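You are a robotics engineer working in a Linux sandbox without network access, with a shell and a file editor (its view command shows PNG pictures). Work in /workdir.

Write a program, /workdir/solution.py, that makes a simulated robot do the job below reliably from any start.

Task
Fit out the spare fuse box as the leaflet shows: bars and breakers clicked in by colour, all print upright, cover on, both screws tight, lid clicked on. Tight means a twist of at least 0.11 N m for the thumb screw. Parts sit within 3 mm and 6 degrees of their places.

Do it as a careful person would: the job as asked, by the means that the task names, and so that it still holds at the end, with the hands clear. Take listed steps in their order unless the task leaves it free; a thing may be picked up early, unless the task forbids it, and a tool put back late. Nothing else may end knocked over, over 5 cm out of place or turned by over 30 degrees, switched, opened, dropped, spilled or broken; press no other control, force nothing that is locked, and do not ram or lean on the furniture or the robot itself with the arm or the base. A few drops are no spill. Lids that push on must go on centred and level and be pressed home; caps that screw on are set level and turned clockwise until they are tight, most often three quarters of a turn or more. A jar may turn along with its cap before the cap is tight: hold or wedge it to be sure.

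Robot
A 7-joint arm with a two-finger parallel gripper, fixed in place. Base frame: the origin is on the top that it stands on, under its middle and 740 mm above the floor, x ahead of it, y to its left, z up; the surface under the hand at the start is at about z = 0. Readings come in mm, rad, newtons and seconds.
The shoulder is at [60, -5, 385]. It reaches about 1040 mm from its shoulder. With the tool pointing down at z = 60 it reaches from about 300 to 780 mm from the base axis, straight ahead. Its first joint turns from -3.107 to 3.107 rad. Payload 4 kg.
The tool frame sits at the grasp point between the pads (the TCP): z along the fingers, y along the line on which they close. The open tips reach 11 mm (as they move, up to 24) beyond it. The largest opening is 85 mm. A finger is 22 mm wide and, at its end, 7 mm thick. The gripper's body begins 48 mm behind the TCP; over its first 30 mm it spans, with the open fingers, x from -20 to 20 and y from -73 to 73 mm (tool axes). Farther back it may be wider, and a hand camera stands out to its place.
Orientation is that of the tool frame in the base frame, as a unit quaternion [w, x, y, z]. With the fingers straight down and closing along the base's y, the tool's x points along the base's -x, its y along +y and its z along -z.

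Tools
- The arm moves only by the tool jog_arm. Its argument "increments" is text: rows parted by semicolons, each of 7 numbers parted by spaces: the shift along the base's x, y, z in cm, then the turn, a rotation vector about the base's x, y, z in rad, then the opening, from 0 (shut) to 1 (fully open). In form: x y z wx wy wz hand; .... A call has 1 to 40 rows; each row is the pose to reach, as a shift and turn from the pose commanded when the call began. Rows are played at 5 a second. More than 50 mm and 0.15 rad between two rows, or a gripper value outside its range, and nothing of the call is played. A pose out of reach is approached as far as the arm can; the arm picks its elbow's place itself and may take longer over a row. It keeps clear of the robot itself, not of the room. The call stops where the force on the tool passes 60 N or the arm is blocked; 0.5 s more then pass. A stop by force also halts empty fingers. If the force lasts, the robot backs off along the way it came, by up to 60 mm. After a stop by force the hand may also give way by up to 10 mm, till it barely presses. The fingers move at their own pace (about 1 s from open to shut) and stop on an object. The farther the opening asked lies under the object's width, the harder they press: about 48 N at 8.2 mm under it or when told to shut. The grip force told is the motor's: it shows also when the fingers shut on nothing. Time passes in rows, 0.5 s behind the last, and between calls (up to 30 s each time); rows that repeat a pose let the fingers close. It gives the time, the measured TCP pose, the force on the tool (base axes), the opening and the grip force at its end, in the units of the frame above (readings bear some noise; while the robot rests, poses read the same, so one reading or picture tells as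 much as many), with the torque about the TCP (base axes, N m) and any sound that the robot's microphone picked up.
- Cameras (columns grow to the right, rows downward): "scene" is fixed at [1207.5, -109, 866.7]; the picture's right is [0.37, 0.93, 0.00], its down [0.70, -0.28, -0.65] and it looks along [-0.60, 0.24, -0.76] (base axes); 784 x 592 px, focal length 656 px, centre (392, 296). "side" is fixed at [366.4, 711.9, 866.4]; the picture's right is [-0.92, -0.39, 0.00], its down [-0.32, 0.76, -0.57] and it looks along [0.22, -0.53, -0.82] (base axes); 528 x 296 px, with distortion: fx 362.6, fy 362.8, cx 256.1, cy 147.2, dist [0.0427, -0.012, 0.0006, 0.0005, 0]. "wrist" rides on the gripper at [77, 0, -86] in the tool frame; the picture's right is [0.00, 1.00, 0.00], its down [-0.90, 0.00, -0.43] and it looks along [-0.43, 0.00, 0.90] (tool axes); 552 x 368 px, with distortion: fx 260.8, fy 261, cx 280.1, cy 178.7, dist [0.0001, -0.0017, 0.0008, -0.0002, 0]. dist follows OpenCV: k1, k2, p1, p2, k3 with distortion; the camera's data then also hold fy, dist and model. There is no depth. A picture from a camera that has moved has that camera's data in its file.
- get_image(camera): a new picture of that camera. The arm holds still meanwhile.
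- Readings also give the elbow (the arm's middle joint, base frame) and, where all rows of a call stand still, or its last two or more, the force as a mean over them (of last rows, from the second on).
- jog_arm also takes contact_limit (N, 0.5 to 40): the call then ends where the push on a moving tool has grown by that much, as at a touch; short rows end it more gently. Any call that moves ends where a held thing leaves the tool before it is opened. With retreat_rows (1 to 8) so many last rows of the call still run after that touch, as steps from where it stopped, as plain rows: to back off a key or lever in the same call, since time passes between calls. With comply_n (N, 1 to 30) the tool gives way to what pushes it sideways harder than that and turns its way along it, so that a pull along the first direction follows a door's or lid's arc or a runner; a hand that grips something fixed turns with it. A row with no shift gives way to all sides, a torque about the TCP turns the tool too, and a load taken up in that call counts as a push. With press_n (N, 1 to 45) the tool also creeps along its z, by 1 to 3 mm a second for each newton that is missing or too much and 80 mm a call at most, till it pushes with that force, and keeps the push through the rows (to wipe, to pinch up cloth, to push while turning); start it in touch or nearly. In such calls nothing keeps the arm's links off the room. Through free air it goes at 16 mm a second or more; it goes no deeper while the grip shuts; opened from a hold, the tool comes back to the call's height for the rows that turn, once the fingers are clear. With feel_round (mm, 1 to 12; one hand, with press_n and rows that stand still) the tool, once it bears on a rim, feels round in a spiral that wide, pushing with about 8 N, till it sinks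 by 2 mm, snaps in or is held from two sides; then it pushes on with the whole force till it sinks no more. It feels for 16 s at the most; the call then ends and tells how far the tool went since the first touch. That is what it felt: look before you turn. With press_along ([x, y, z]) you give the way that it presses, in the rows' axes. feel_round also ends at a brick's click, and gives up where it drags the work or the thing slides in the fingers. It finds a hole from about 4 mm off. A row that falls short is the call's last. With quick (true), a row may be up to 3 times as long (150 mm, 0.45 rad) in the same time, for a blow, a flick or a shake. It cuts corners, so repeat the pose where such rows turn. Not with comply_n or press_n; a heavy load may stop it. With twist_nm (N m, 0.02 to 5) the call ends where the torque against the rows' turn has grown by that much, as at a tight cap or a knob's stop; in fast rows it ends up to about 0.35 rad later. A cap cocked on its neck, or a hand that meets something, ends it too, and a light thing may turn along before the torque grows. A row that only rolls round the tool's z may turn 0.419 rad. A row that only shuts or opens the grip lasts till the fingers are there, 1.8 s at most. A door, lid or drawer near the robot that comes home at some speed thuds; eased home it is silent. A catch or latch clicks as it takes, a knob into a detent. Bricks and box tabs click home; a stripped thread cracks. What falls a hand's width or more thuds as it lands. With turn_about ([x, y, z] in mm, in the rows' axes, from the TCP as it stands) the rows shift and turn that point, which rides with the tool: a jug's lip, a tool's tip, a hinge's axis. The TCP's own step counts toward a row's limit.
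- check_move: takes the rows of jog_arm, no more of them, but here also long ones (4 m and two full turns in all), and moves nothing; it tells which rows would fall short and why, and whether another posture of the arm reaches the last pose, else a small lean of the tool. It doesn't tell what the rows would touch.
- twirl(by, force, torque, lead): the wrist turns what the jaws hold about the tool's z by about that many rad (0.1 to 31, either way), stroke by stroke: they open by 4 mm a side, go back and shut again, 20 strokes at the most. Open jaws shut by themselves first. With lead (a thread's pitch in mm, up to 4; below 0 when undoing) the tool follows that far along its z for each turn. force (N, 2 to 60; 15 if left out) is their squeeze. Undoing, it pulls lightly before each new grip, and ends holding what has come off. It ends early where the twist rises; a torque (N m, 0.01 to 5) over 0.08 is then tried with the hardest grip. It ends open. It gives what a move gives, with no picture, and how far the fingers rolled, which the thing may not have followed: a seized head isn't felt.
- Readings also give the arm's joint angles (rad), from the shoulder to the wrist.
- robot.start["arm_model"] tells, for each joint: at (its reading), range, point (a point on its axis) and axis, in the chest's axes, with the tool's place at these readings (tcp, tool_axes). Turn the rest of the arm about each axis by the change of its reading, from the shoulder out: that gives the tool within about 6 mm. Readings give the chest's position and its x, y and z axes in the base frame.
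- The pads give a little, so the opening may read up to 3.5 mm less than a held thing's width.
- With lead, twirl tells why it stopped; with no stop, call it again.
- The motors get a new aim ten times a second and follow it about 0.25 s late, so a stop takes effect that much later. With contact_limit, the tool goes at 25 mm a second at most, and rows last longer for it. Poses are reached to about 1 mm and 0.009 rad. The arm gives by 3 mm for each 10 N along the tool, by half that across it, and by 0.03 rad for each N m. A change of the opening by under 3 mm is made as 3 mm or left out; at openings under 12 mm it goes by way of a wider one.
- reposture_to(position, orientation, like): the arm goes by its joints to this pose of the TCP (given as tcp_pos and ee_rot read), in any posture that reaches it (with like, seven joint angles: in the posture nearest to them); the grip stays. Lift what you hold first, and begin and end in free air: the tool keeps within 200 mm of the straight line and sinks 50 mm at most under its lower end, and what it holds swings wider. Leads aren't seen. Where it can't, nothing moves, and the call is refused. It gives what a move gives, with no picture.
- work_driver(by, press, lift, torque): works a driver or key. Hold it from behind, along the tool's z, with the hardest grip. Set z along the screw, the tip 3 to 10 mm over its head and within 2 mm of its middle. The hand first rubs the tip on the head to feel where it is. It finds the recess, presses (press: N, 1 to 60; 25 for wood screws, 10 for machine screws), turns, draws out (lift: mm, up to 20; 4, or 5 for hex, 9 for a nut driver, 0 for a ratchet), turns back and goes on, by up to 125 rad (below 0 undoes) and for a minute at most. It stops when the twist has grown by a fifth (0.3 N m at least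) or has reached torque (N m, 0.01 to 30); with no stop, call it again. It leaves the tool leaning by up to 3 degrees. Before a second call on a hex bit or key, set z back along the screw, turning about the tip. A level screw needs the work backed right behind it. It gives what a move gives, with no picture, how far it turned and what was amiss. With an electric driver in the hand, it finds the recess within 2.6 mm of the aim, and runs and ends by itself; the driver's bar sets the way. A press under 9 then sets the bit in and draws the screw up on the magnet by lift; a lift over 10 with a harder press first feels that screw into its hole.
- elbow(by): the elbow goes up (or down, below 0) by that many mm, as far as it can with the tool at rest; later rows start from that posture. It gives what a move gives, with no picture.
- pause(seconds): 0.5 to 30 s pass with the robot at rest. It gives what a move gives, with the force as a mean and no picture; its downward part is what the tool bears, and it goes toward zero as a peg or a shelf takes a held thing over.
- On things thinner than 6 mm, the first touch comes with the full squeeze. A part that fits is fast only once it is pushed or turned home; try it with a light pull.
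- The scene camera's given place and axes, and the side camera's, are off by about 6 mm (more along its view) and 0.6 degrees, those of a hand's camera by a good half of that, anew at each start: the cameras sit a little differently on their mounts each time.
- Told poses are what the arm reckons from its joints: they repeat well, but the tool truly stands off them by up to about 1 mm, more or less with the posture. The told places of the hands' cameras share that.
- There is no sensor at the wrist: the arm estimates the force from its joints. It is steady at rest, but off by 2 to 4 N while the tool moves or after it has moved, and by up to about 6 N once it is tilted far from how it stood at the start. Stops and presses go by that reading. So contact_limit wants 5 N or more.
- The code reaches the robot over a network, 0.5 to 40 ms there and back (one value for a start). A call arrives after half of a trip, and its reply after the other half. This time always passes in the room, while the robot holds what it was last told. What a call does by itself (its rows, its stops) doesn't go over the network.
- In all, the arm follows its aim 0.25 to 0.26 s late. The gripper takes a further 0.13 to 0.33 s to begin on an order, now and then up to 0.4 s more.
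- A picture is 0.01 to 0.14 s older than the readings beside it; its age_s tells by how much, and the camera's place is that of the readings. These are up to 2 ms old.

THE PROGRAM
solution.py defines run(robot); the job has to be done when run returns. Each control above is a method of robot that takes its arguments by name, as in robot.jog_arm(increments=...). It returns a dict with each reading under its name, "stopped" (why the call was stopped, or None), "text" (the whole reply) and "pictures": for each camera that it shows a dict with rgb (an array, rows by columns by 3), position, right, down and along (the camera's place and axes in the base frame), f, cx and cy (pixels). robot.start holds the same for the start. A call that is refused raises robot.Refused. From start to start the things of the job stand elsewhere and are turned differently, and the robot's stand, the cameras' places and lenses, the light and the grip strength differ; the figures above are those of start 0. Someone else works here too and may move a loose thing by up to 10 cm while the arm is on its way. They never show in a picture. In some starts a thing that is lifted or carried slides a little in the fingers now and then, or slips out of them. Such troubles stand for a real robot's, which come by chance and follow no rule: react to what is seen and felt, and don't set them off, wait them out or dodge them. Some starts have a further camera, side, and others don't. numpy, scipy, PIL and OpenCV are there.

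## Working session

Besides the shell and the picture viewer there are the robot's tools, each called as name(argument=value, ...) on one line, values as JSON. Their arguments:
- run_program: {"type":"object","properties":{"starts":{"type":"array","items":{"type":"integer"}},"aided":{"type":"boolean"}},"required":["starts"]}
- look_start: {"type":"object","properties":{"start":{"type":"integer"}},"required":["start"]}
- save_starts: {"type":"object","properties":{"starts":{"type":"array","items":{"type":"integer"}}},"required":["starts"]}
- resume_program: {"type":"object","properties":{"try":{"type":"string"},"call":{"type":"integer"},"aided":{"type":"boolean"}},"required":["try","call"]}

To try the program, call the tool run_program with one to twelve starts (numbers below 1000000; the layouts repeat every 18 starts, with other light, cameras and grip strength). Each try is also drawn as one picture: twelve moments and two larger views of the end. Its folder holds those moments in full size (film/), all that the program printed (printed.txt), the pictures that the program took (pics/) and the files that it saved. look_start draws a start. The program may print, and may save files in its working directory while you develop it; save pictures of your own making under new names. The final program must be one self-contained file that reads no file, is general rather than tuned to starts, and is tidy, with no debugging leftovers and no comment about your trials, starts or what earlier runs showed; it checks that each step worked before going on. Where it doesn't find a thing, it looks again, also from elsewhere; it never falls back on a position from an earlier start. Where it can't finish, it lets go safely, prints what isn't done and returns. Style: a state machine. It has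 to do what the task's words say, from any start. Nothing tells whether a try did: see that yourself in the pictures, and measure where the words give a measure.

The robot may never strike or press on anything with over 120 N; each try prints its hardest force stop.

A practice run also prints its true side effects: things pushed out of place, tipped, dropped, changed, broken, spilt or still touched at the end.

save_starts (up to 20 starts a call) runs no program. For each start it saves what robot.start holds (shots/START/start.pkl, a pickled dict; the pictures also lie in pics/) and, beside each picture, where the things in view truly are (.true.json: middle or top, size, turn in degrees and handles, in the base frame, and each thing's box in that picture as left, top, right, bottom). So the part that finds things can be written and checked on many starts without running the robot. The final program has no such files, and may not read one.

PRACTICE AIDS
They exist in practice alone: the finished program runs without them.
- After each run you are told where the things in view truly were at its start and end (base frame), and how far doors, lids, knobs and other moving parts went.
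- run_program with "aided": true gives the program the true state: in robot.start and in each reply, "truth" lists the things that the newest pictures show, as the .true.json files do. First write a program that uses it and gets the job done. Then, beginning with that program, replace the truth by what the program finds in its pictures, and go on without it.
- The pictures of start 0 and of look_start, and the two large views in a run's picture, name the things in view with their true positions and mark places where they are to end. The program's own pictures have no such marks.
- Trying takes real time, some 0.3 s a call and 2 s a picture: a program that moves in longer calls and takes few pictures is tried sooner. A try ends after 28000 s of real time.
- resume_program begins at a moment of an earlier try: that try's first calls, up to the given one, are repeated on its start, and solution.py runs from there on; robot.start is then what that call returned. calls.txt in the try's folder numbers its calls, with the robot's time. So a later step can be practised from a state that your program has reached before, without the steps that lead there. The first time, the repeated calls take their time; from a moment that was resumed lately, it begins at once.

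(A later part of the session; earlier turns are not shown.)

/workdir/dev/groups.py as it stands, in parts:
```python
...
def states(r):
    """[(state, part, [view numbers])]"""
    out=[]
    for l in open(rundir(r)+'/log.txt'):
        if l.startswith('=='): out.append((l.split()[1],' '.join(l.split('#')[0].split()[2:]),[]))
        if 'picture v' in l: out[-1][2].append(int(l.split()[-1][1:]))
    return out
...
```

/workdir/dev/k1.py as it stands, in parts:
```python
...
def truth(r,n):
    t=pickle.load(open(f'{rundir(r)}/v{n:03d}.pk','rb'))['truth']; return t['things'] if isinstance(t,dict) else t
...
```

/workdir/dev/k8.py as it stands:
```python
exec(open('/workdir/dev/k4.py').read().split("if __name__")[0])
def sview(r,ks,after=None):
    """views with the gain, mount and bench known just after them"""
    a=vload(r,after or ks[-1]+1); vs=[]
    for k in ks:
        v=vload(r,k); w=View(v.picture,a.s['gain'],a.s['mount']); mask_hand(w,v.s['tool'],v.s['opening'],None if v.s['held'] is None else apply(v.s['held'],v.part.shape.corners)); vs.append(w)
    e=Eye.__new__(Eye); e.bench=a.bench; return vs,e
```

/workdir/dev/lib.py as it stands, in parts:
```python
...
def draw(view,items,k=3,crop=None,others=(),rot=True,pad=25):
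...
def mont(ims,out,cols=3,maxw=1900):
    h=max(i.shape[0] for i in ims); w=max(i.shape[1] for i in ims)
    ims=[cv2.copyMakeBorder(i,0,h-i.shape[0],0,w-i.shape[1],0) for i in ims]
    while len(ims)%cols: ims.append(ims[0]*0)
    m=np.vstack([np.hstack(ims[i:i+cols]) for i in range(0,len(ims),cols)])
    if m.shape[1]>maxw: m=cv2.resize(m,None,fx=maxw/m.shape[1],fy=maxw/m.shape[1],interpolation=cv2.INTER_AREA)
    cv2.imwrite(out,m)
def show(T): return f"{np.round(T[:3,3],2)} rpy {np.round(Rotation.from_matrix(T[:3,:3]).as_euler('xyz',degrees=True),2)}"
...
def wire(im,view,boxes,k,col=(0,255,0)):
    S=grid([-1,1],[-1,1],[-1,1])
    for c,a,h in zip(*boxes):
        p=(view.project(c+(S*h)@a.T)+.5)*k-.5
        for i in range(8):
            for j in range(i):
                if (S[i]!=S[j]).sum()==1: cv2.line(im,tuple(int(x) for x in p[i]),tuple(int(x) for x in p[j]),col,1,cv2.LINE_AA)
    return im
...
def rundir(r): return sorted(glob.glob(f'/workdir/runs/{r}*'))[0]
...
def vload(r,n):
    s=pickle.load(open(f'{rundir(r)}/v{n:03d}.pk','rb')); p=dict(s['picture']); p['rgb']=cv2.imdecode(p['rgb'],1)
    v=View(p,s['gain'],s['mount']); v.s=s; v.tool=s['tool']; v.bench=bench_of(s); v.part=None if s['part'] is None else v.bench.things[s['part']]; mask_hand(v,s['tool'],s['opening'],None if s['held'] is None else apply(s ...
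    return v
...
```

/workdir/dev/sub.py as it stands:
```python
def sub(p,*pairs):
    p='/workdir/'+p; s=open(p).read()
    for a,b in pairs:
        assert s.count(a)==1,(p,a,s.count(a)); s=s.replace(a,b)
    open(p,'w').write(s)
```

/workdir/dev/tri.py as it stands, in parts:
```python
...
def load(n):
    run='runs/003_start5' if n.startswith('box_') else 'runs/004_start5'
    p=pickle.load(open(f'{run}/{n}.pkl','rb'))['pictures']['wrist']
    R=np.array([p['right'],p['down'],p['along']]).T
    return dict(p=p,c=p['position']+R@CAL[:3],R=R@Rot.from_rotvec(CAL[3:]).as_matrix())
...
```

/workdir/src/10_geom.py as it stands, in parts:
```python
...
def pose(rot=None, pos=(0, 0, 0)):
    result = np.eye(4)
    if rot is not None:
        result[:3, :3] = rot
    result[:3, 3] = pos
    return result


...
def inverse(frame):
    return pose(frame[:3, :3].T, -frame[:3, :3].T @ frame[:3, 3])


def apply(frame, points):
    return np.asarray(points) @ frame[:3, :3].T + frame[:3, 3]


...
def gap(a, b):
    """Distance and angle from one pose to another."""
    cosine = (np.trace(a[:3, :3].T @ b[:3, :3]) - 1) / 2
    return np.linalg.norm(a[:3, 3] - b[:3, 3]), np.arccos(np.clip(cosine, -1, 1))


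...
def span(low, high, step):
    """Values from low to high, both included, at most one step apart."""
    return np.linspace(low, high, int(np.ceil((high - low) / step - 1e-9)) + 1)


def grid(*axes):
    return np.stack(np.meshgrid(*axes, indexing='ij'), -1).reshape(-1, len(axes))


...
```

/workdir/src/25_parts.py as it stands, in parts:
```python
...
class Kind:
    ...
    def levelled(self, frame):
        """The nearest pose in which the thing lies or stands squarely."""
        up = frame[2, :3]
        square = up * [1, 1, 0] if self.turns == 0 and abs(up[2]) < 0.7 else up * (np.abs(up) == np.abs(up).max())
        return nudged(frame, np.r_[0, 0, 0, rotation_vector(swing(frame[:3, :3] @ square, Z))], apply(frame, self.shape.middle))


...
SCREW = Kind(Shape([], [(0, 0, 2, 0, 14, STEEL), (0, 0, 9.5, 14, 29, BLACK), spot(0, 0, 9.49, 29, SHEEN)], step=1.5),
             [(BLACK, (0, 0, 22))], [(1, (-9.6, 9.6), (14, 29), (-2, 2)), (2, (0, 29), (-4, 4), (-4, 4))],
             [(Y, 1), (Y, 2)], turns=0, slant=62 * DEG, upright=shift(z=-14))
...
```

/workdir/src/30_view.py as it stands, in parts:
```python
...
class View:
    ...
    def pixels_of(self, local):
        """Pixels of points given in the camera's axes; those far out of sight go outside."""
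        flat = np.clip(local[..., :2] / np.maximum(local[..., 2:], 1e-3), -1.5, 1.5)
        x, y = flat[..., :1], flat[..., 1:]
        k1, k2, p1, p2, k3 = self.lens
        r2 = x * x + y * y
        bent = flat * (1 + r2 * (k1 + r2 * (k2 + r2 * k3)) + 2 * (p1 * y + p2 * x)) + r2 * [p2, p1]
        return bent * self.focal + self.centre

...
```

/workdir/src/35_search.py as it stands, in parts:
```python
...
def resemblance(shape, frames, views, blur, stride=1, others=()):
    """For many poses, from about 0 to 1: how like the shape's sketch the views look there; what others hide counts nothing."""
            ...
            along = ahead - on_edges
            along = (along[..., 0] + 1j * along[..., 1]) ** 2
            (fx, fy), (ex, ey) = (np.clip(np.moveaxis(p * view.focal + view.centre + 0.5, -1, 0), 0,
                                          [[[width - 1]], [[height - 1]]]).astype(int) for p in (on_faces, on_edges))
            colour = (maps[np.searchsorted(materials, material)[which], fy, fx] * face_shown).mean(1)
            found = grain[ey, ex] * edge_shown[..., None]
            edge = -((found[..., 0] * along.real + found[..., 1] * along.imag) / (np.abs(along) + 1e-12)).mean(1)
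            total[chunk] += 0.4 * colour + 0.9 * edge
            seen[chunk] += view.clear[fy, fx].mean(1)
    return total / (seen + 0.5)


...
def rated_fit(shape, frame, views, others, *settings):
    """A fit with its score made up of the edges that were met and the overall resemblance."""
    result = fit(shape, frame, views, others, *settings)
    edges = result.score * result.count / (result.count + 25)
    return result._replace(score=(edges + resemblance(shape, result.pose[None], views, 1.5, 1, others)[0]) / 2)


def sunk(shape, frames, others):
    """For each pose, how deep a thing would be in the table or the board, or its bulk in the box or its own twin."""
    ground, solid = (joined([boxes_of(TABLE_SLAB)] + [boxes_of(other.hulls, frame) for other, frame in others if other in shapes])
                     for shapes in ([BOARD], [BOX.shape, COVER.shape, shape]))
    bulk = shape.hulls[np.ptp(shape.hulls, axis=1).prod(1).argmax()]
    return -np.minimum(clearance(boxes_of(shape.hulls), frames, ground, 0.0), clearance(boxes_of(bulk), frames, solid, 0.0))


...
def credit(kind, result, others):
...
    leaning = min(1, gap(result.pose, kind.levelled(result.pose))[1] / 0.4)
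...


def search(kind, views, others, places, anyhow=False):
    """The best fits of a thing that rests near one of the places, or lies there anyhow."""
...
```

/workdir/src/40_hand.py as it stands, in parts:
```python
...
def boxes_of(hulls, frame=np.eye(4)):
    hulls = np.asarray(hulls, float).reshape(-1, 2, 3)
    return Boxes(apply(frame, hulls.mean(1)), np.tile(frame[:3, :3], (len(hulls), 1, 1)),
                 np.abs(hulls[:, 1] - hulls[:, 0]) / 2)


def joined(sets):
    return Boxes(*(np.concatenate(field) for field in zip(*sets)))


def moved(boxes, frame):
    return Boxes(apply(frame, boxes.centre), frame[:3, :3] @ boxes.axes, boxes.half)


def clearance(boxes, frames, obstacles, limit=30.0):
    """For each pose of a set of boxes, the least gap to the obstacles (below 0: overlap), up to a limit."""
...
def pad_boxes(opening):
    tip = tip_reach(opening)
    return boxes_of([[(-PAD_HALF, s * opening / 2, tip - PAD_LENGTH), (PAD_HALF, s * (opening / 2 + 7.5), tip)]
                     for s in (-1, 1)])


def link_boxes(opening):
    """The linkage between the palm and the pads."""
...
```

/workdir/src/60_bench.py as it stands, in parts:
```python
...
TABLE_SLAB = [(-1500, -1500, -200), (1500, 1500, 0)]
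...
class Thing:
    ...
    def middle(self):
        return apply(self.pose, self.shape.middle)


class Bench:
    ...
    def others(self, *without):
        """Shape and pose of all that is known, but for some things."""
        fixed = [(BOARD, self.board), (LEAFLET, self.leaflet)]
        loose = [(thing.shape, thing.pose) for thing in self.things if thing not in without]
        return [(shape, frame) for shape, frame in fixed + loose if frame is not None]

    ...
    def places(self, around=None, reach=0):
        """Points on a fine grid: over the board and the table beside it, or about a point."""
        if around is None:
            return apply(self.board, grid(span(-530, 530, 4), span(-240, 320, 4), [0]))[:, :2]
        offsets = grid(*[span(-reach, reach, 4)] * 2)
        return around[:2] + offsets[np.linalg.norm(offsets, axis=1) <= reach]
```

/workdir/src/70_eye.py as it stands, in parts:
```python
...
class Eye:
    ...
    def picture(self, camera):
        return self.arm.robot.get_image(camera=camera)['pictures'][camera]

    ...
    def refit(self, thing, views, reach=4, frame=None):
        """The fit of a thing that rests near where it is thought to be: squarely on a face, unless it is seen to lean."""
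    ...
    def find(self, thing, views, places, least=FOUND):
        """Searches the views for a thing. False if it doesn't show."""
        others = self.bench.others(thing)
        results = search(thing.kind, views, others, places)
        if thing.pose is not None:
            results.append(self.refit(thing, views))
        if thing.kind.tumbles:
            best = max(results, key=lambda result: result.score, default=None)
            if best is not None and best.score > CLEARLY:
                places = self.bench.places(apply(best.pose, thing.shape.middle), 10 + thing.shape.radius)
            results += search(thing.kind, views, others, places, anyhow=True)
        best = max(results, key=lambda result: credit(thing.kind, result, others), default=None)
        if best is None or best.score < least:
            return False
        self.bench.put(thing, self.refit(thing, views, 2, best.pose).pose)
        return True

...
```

View /workdir/v/o.png

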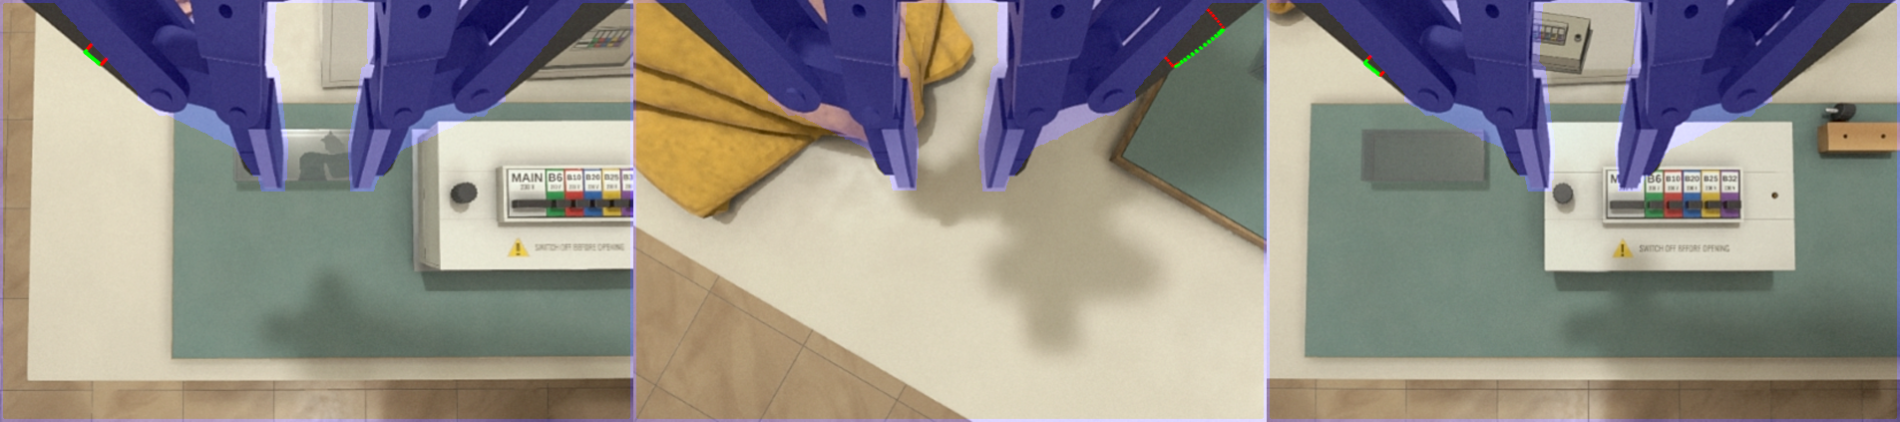

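```bash
cd /workdir; export OMP_NUM_THREADS=1 OPENBLAS_NUM_THREADS=1; cat > /tmp/e.py <<'E'
exec(open('/workdir/dev/k8.py').read())
r='027_start15'; G={}
for k in range(10,180):
    try: s=pickle.load(open(f'{rundir(r)}/v{k:03d}.pk','rb'))
    except FileNotFoundError: break
    if s['held'] is None: G.setdefault(round(s['opening']),[]).append(k)
print({k:len(v) for k,v in G.items()})
ims=[]; out={}
for o in sorted(G,key=lambda o:-len(G[o]))[:6]:
    vs=[vload(r,k) for k in G[o]]; v=vs[0]; m=np.percentile([w.picture['rgb'].mean(-1) for w in vs],90,axis=0); out[o]=(m,v.s['opening'],inverse(v.tool)@v.frame,dict(v.picture,rgb=None))
    im=cv2.resize(np.clip(m*1.5,0,255).astype(np.uint8),None,fx=1.7,fy=1.7); im=np.dstack([im]*3).copy()
    wire(im,v,moved(joined([link_boxes(v.s['opening']),pad_boxes(v.s['opening'])]),v.tool),1.7); im=np.ascontiguousarray(im[::-1,::-1][:330]); cv2.putText(im,str(o),(5,300),0,1,(0,0,255),2); ims.append(im)
mont(ims,'v/o.png',2); pickle.dump(out,open('/tmp/sil.pk','wb'))
E
python3 /tmp/e.py
```

```text
{85: 2, 66: 20, 55: 44, 64: 8, 30: 21, 40: 3, 39: 3, 32: 4, 70: 3}
```

View /workdir/v/o.png

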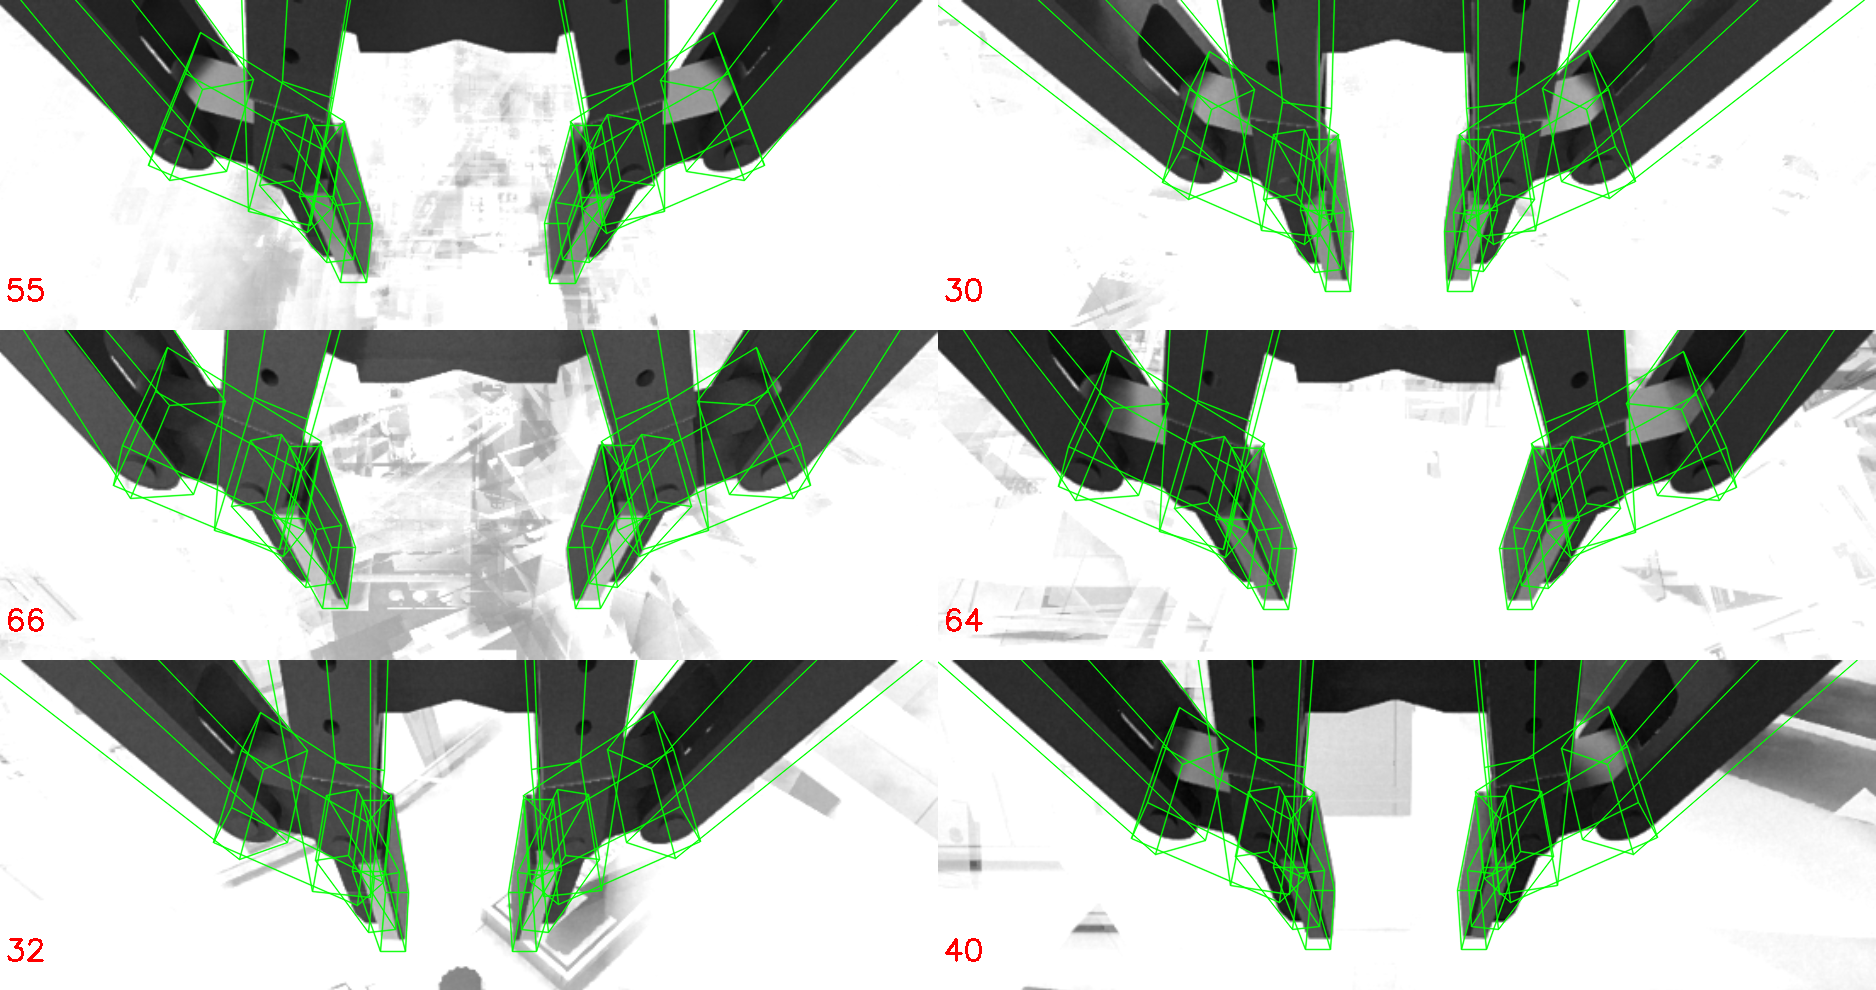

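```bash
cd /workdir; export OMP_NUM_THREADS=1 OPENBLAS_NUM_THREADS=1; cat > /tmp/e.py <<'E'
exec(open('/workdir/dev/sub.py').read())
sub('src/30_view.py',("""        flat = np.clip(local[..., :2] / np.maximum(local[..., 2:], 1e-3), -1.5, 1.5)
        x, y = flat[..., :1], flat[..., 1:]
""","""        flat = np.clip(local[..., :2] / np.maximum(local[..., 2:], 1e-3), -30, 30)
        x, y = np.clip(flat[..., :1], -1.5, 1.5), np.clip(flat[..., 1:], -1.5, 1.5)
"""))
sub('src/35_search.py',("""    edges = result.score * result.count / (result.count + 25)
    return result._replace(score=(edges + resemblance(shape, result.pose[None], views, 1.5, 1, others)[0]) / 2)
""","""    edges = result.score * result.count / (result.count + 25)
    overall = resemblance(shape, result.pose[None], views, 1.5, 1, others)[0] * min(1, result.count / 40)
    return result._replace(score=(edges + overall) / 2)
"""),("seen[chunk] += view.clear[fy, fx].mean(1)","seen[chunk] += np.maximum(view.clear[fy, fx].mean(1), view.clear[ey, ex].mean(1))"),
('''    """A fit's score, less something if the thing would lean or be sunk in the ground."""
    leaning = min(1, gap(result.pose, kind.levelled(result.pose))[1] / 0.4)
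    return result.score - 0.07 * leaning - 0.04 * max(0, sunk(kind.shape, result.pose, others)[0] - 2)
''','''    """A fit's score, less something if the thing would lean, float or be sunk in the ground."""
    leaning = min(1, gap(result.pose, kind.levelled(result.pose))[1] / 0.4)
    props = joined([boxes_of(TABLE_SLAB)] + [boxes_of(shape.hulls, frame) for shape, frame in others])
    floating = clearance(boxes_of(kind.shape.hulls), result.pose, props, 15.0)[0]
    return result.score - 0.07 * leaning - 0.02 * max(0, floating - 4) - 0.04 * max(0, sunk(kind.shape, result.pose, others)[0] - 2)
'''))
sub('src/70_eye.py',("if best is None or best.score < least:","if best is None or credit(thing.kind, best, others) < least:"))
sub('src/60_bench.py',("""            return apply(self.board, grid(span(-530, 530, 4), span(-240, 320, 4), [0]))[:, :2]
        offsets = grid(*[span(-reach, reach, 4)] * 2)
        return around[:2] + offsets[np.linalg.norm(offsets, axis=1) <= reach]
""","""            points = apply(self.board, grid(span(-530, 530, 4), span(-240, 320, 4), [0]))[:, :2]
        else:
            offsets = grid(*[span(-reach, reach, 4)] * 2)
            points = around[:2] + offsets[np.linalg.norm(offsets, axis=1) <= reach]
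        return points[(points[:, 0] > 170) | (np.abs(points[:, 1]) > 310)]      # not on the robot's stand
"""))
E
python3 /tmp/e.py; cat > dev/k9.py <<'E'
exec(open('/workdir/dev/k8.py').read())
# first-survey finds against the truth
_cr=credit
for r in sys.argv[1:]:
    out=[]
    for ks in [s[2] for s in states(r) if s[0]=='survey'][:int(os.environ.get('N',1))]:
        try: vs,e=sview(r,ks)
        except FileNotFoundError: continue
        b=e.bench; T={}
        for k in range(max(1,ks[0]-2),ks[-1]+1):
            for x in truth(r,k): T[x['name'],tuple(np.round(np.array(x.get('centre',[0]))/10))]=x
        loose=[t for t in [b.cover,*b.modules[::-1],*b.bars,b.holder,*b.screws,b.lid] if not t.fitted and re.search(os.environ.get('ONLY',''),t.name)]
        for t in loose: t.pose=None
        for t in loose:
            ok=e.find(t,vs,b.places())
            if t is b.holder: out+=['no holder']*(not ok); continue
            if not ok: out.append(f'{t.name} NONE'); continue
            d=min([np.linalg.norm(t.middle-x['centre']) for x in T.values() if x['name'].startswith(TN[t.name])]+[999]); o=b.others(t)
            q=rated_fit(t.shape,t.pose,vs,o,[.1]*3+[.001]*3,(2,))
            if d>6 or 'screw' in t.name: out.append(f"{t.name[:12]} d{d:.0f} c{credit(t.kind,q,o):.2f} n{q.count:.0f}"+(f' {t.middle.round()}' if d>6 else ''))
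    print(r,' | '.join(out),flush=True)
E
(N=2 ONLY=screw python3 dev/k9.py 027_start5 027_start7 027_start8 027_start11 026_start0 026_start3 026_start6 > /tmp/a.txt 2>&1 &) ; N=2 ONLY=screw python3 dev/k9.py 027_start12 027_start13 027_start15 027_start16 026_start4 026_start10 026_start14; sleep 15; cat /tmp/a.txt
```

```text
027_start12 left screw d2 c0.65 n402 | right screw d325 c0.30 n415 [581. -91.  35.] | left screw d1 c0.59 n273 | right screw d2 c0.57 n347
027_start13 left screw d2 c0.68 n696 | right screw d2 c0.64 n299
027_start15 left screw d2 c0.72 n294 | right screw d9 c0.43 n473 [342. 157.  27.]
027_start16 left screw d1 c0.65 n401 | right screw d1 c0.50 n715 | left screw d1 c0.69 n265 | right screw d10 c0.47 n218 [377. 101.  27.]
026_start4 left screw d1 c0.68 n525 | right screw d1 c0.66 n322
026_start10 left screw d1 c0.62 n230 | right screw d1 c0.50 n477 | left screw d1 c0.68 n284 | right screw d253 c0.39 n382 [644.  -2.  27.]
026_start14 left screw d1 c0.67 n386 | right screw d1 c0.60 n349 | left screw d16 c0.64 n182 [309. 155.  43.] | right screw d6 c0.64 n140
027_start5 left screw d14 c0.52 n182 [331.  86.  20.] | right screw d1 c0.66 n352
027_start7 left screw d1 c0.68 n389 | right screw d2 c0.61 n678 | left screw d0 c0.71 n286 | right screw d62 c0.33 n310 [430.  59.  32.]
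027_start8 left screw d1 c0.63 n455 | right screw d0 c0.56 n460 | right screw d1 c0.49 n141
027_start11 left screw d1 c0.57 n560 | right screw d14 c0.49 n100 [237.  79.  21.] | left screw d1 c0.56 n222 | right screw d2 c0.62 n205
026_start0 left screw d3 c0.54 n524 | right screw d1 c0.56 n365 | left screw d0 c0.54 n336 | right screw d185 c0.42 n344 [448.  88.  35.]
026_start3 left screw d3 c0.60 n232 | right screw d3 c0.55 n719
026_start6 left screw NONE | right screw NONE
```

```bash
cd /workdir; export OMP_NUM_THREADS=1 OPENBLAS_NUM_THREADS=1; grep "find .*screw" runs/026_start6/log.txt | head -3; cat > /tmp/e.py <<'E'
exec(open('/workdir/dev/k8.py').read())
r='026_start6'; ks=[s[2] for s in states(r) if s[0]=='survey'][0]; vs,e=sview(r,ks); b=e.bench
print([(x['centre'],x['tilt']) for x in truth(r,5)+truth(r,6)+truth(r,4) if 'thumb' in x['name']])
P=[t.pose for t in b.screws]
for t in b.screws: t.pose=None
t=b.screws[0]; o=b.others(t)
for q in search(SCREW,vs,o,b.places()): print(round(q.score,2),round(credit(SCREW,q,o),2),q.count,show(q.pose))
for p in P:
    q=e.refit(t,vs,4,p); print('prior',round(q.score,2),round(credit(SCREW,q,o),2),q.count,show(q.pose))
mont([draw(v,[(SCREW.shape,p) for p in P],1.15,None,[]) for v in vs[:6]],'v/o.png',3)
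E
python3 /tmp/e.py
```

```text
   find screw holder True [323.9  69.2  10.2] rpy [  0.    0.  135.1]  (0.8s)
   find left screw True [360.7  42.9  20.8] rpy [-90.   81.  -49.6]  (1.1s)
   find right screw True [434.2 -35.7  21.2] rpy [-90.   84.9  40.7]  (0.9s)
[([371.0, 53.0, 20.0], 90), ([334.0, 102.0, 20.0], 90), ([371.0, 53.0, 20.0], 90), ([334.0, 102.0, 20.0], 90), ([371.0, 53.0, 20.0], 90), ([334.0, 102.0, 20.0], 90)]
0.27 0.03 317.0 [435.65  -1.41  19.46] rpy [ 40.59  70.41 -89.57]
0.37 0.18 443.0 [438.93  -3.26  22.11] rpy [   0.62   74.42 -133.69]
0.2 -0.06 382.5 [444.43 -11.51  16.75] rpy [ 37.11  67.24 -96.35]
0.25 0.03 304.0 [ 594.97 -159.57   22.24] rpy [ 59.94  68.54 -79.73]
0.42 0.15 367.0 [ 599.13 -161.73   17.66] rpy [  47.34   65.76 -101.5 ]
prior 0.53 0.53 695.0 [360.13  42.94  19.77] rpy [-89.97  81.04 -49.49]
prior 0.29 -0.2 376.5 [429.59 -38.37  21.21] rpy [-90.01  84.94  36.23]
```

View /workdir/v/o.png

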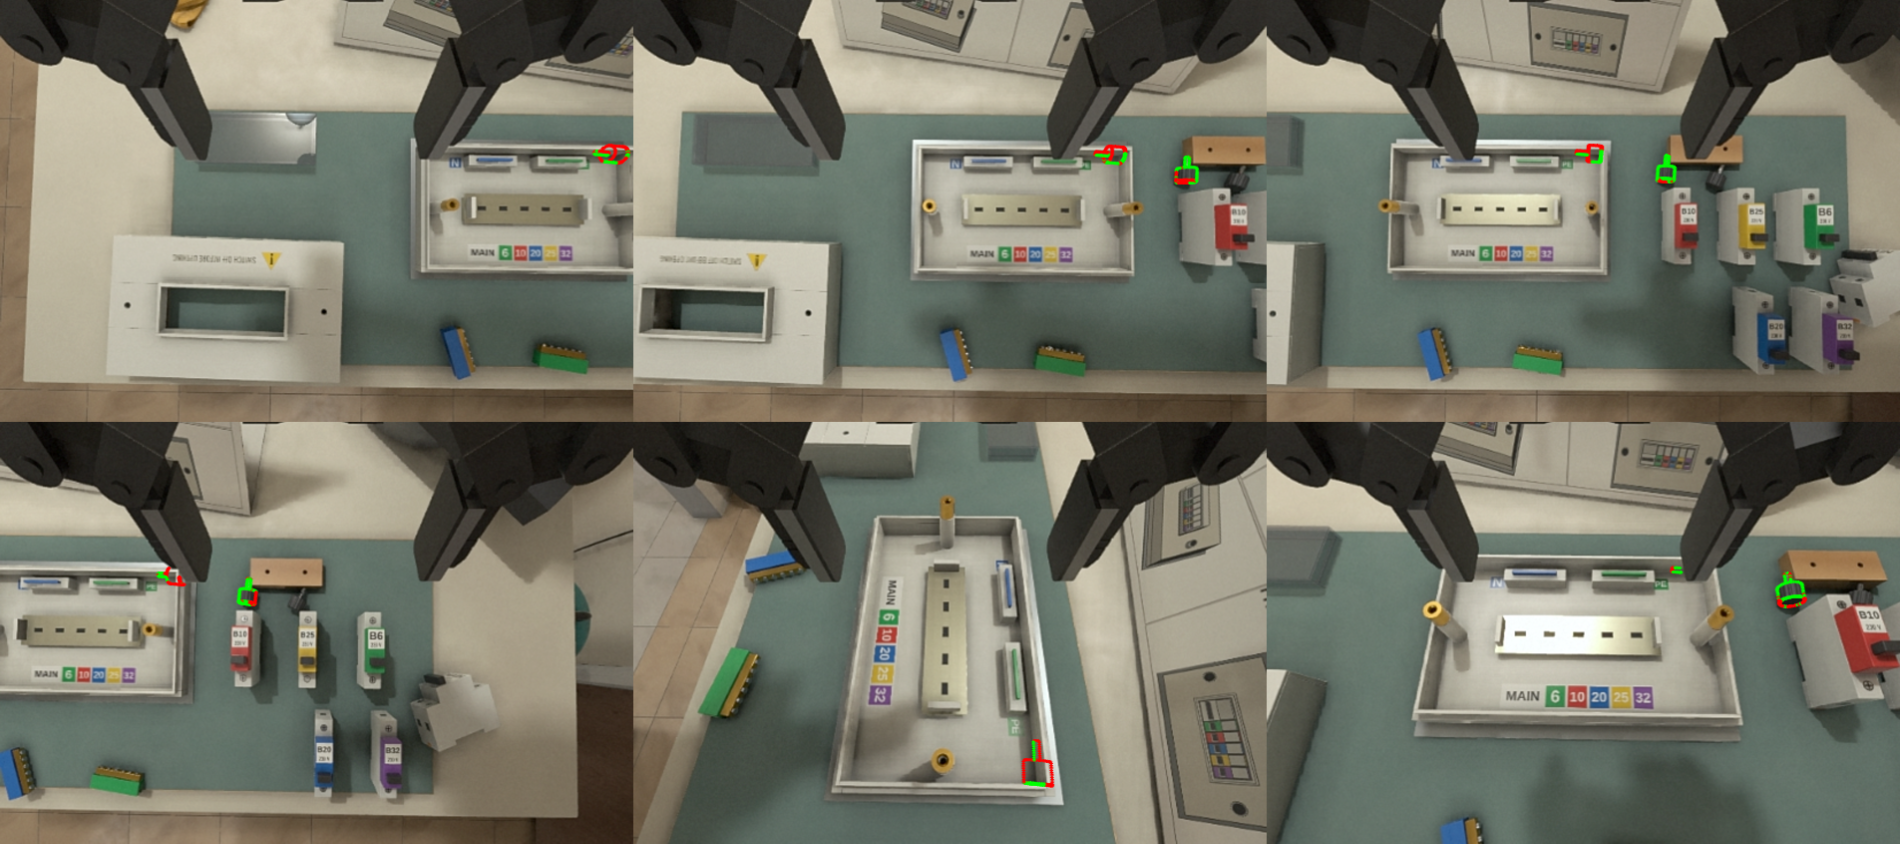

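```bash
cd /workdir; ls; wc -l src/*.py; ls dev
```

```text
__pycache__
dev
pics
runs
shots
solution.py
src
start0
tools_list.py
v
   113 src/10_geom.py
   164 src/20_shapes.py
   114 src/25_parts.py
   273 src/30_view.py
   209 src/35_search.py
   126 src/40_hand.py
   189 src/50_arm.py
    98 src/60_bench.py
   260 src/65_plan.py
   113 src/70_eye.py
   496 src/80_job.py
  2155 total
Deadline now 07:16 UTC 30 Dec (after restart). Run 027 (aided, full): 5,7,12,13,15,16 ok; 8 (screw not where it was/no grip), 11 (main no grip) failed
_r.py
a1.py
a2.py
a3.py
a4.py
a5.py
a6.py
a7.py
a8.py
b0.pk
b1.pk
b10.pk
b14.pk
b16.pk
b17.pk
b3.pk
b4.pk
b7.pk
b9.pk
ba.py
base0.py
build.sh
c1.py
c2.py
c3.py
c4.py
c5.py
c6.py
c7.py
c8.py
cl.py
col.py
e1.py
e2.py
e3.py
e_feel.py
groups.py
h1.py
hook.py
k1.py
k2.py
k3.py
k4.py
k5.py
k6.py
k7.py
k8.py
k9.py
lf.sh
lg.sh
lib.py
m1.py
mont.py
mounts.pk
nm0.pk
nm10.pk
nm14.pk
nm3.pk
nm4.pk
nm6.pk
p1.py
p2.py
pk.py
quick.py
res.py
s1.py
s2.py
samples.pk
sub.py
tm0.pk
tm10.pk
tm14.pk
tm3.pk
tm4.pk
tm6.pk
tri.py
v.py
w.py
w0.pk
w1.pk
w10.pk
w14.pk
w16.pk
w17.pk
w3.pk
w4.pk
w7.pk
w9.pk
worlds.pk
x1.py
x2.py
xlib.py
```

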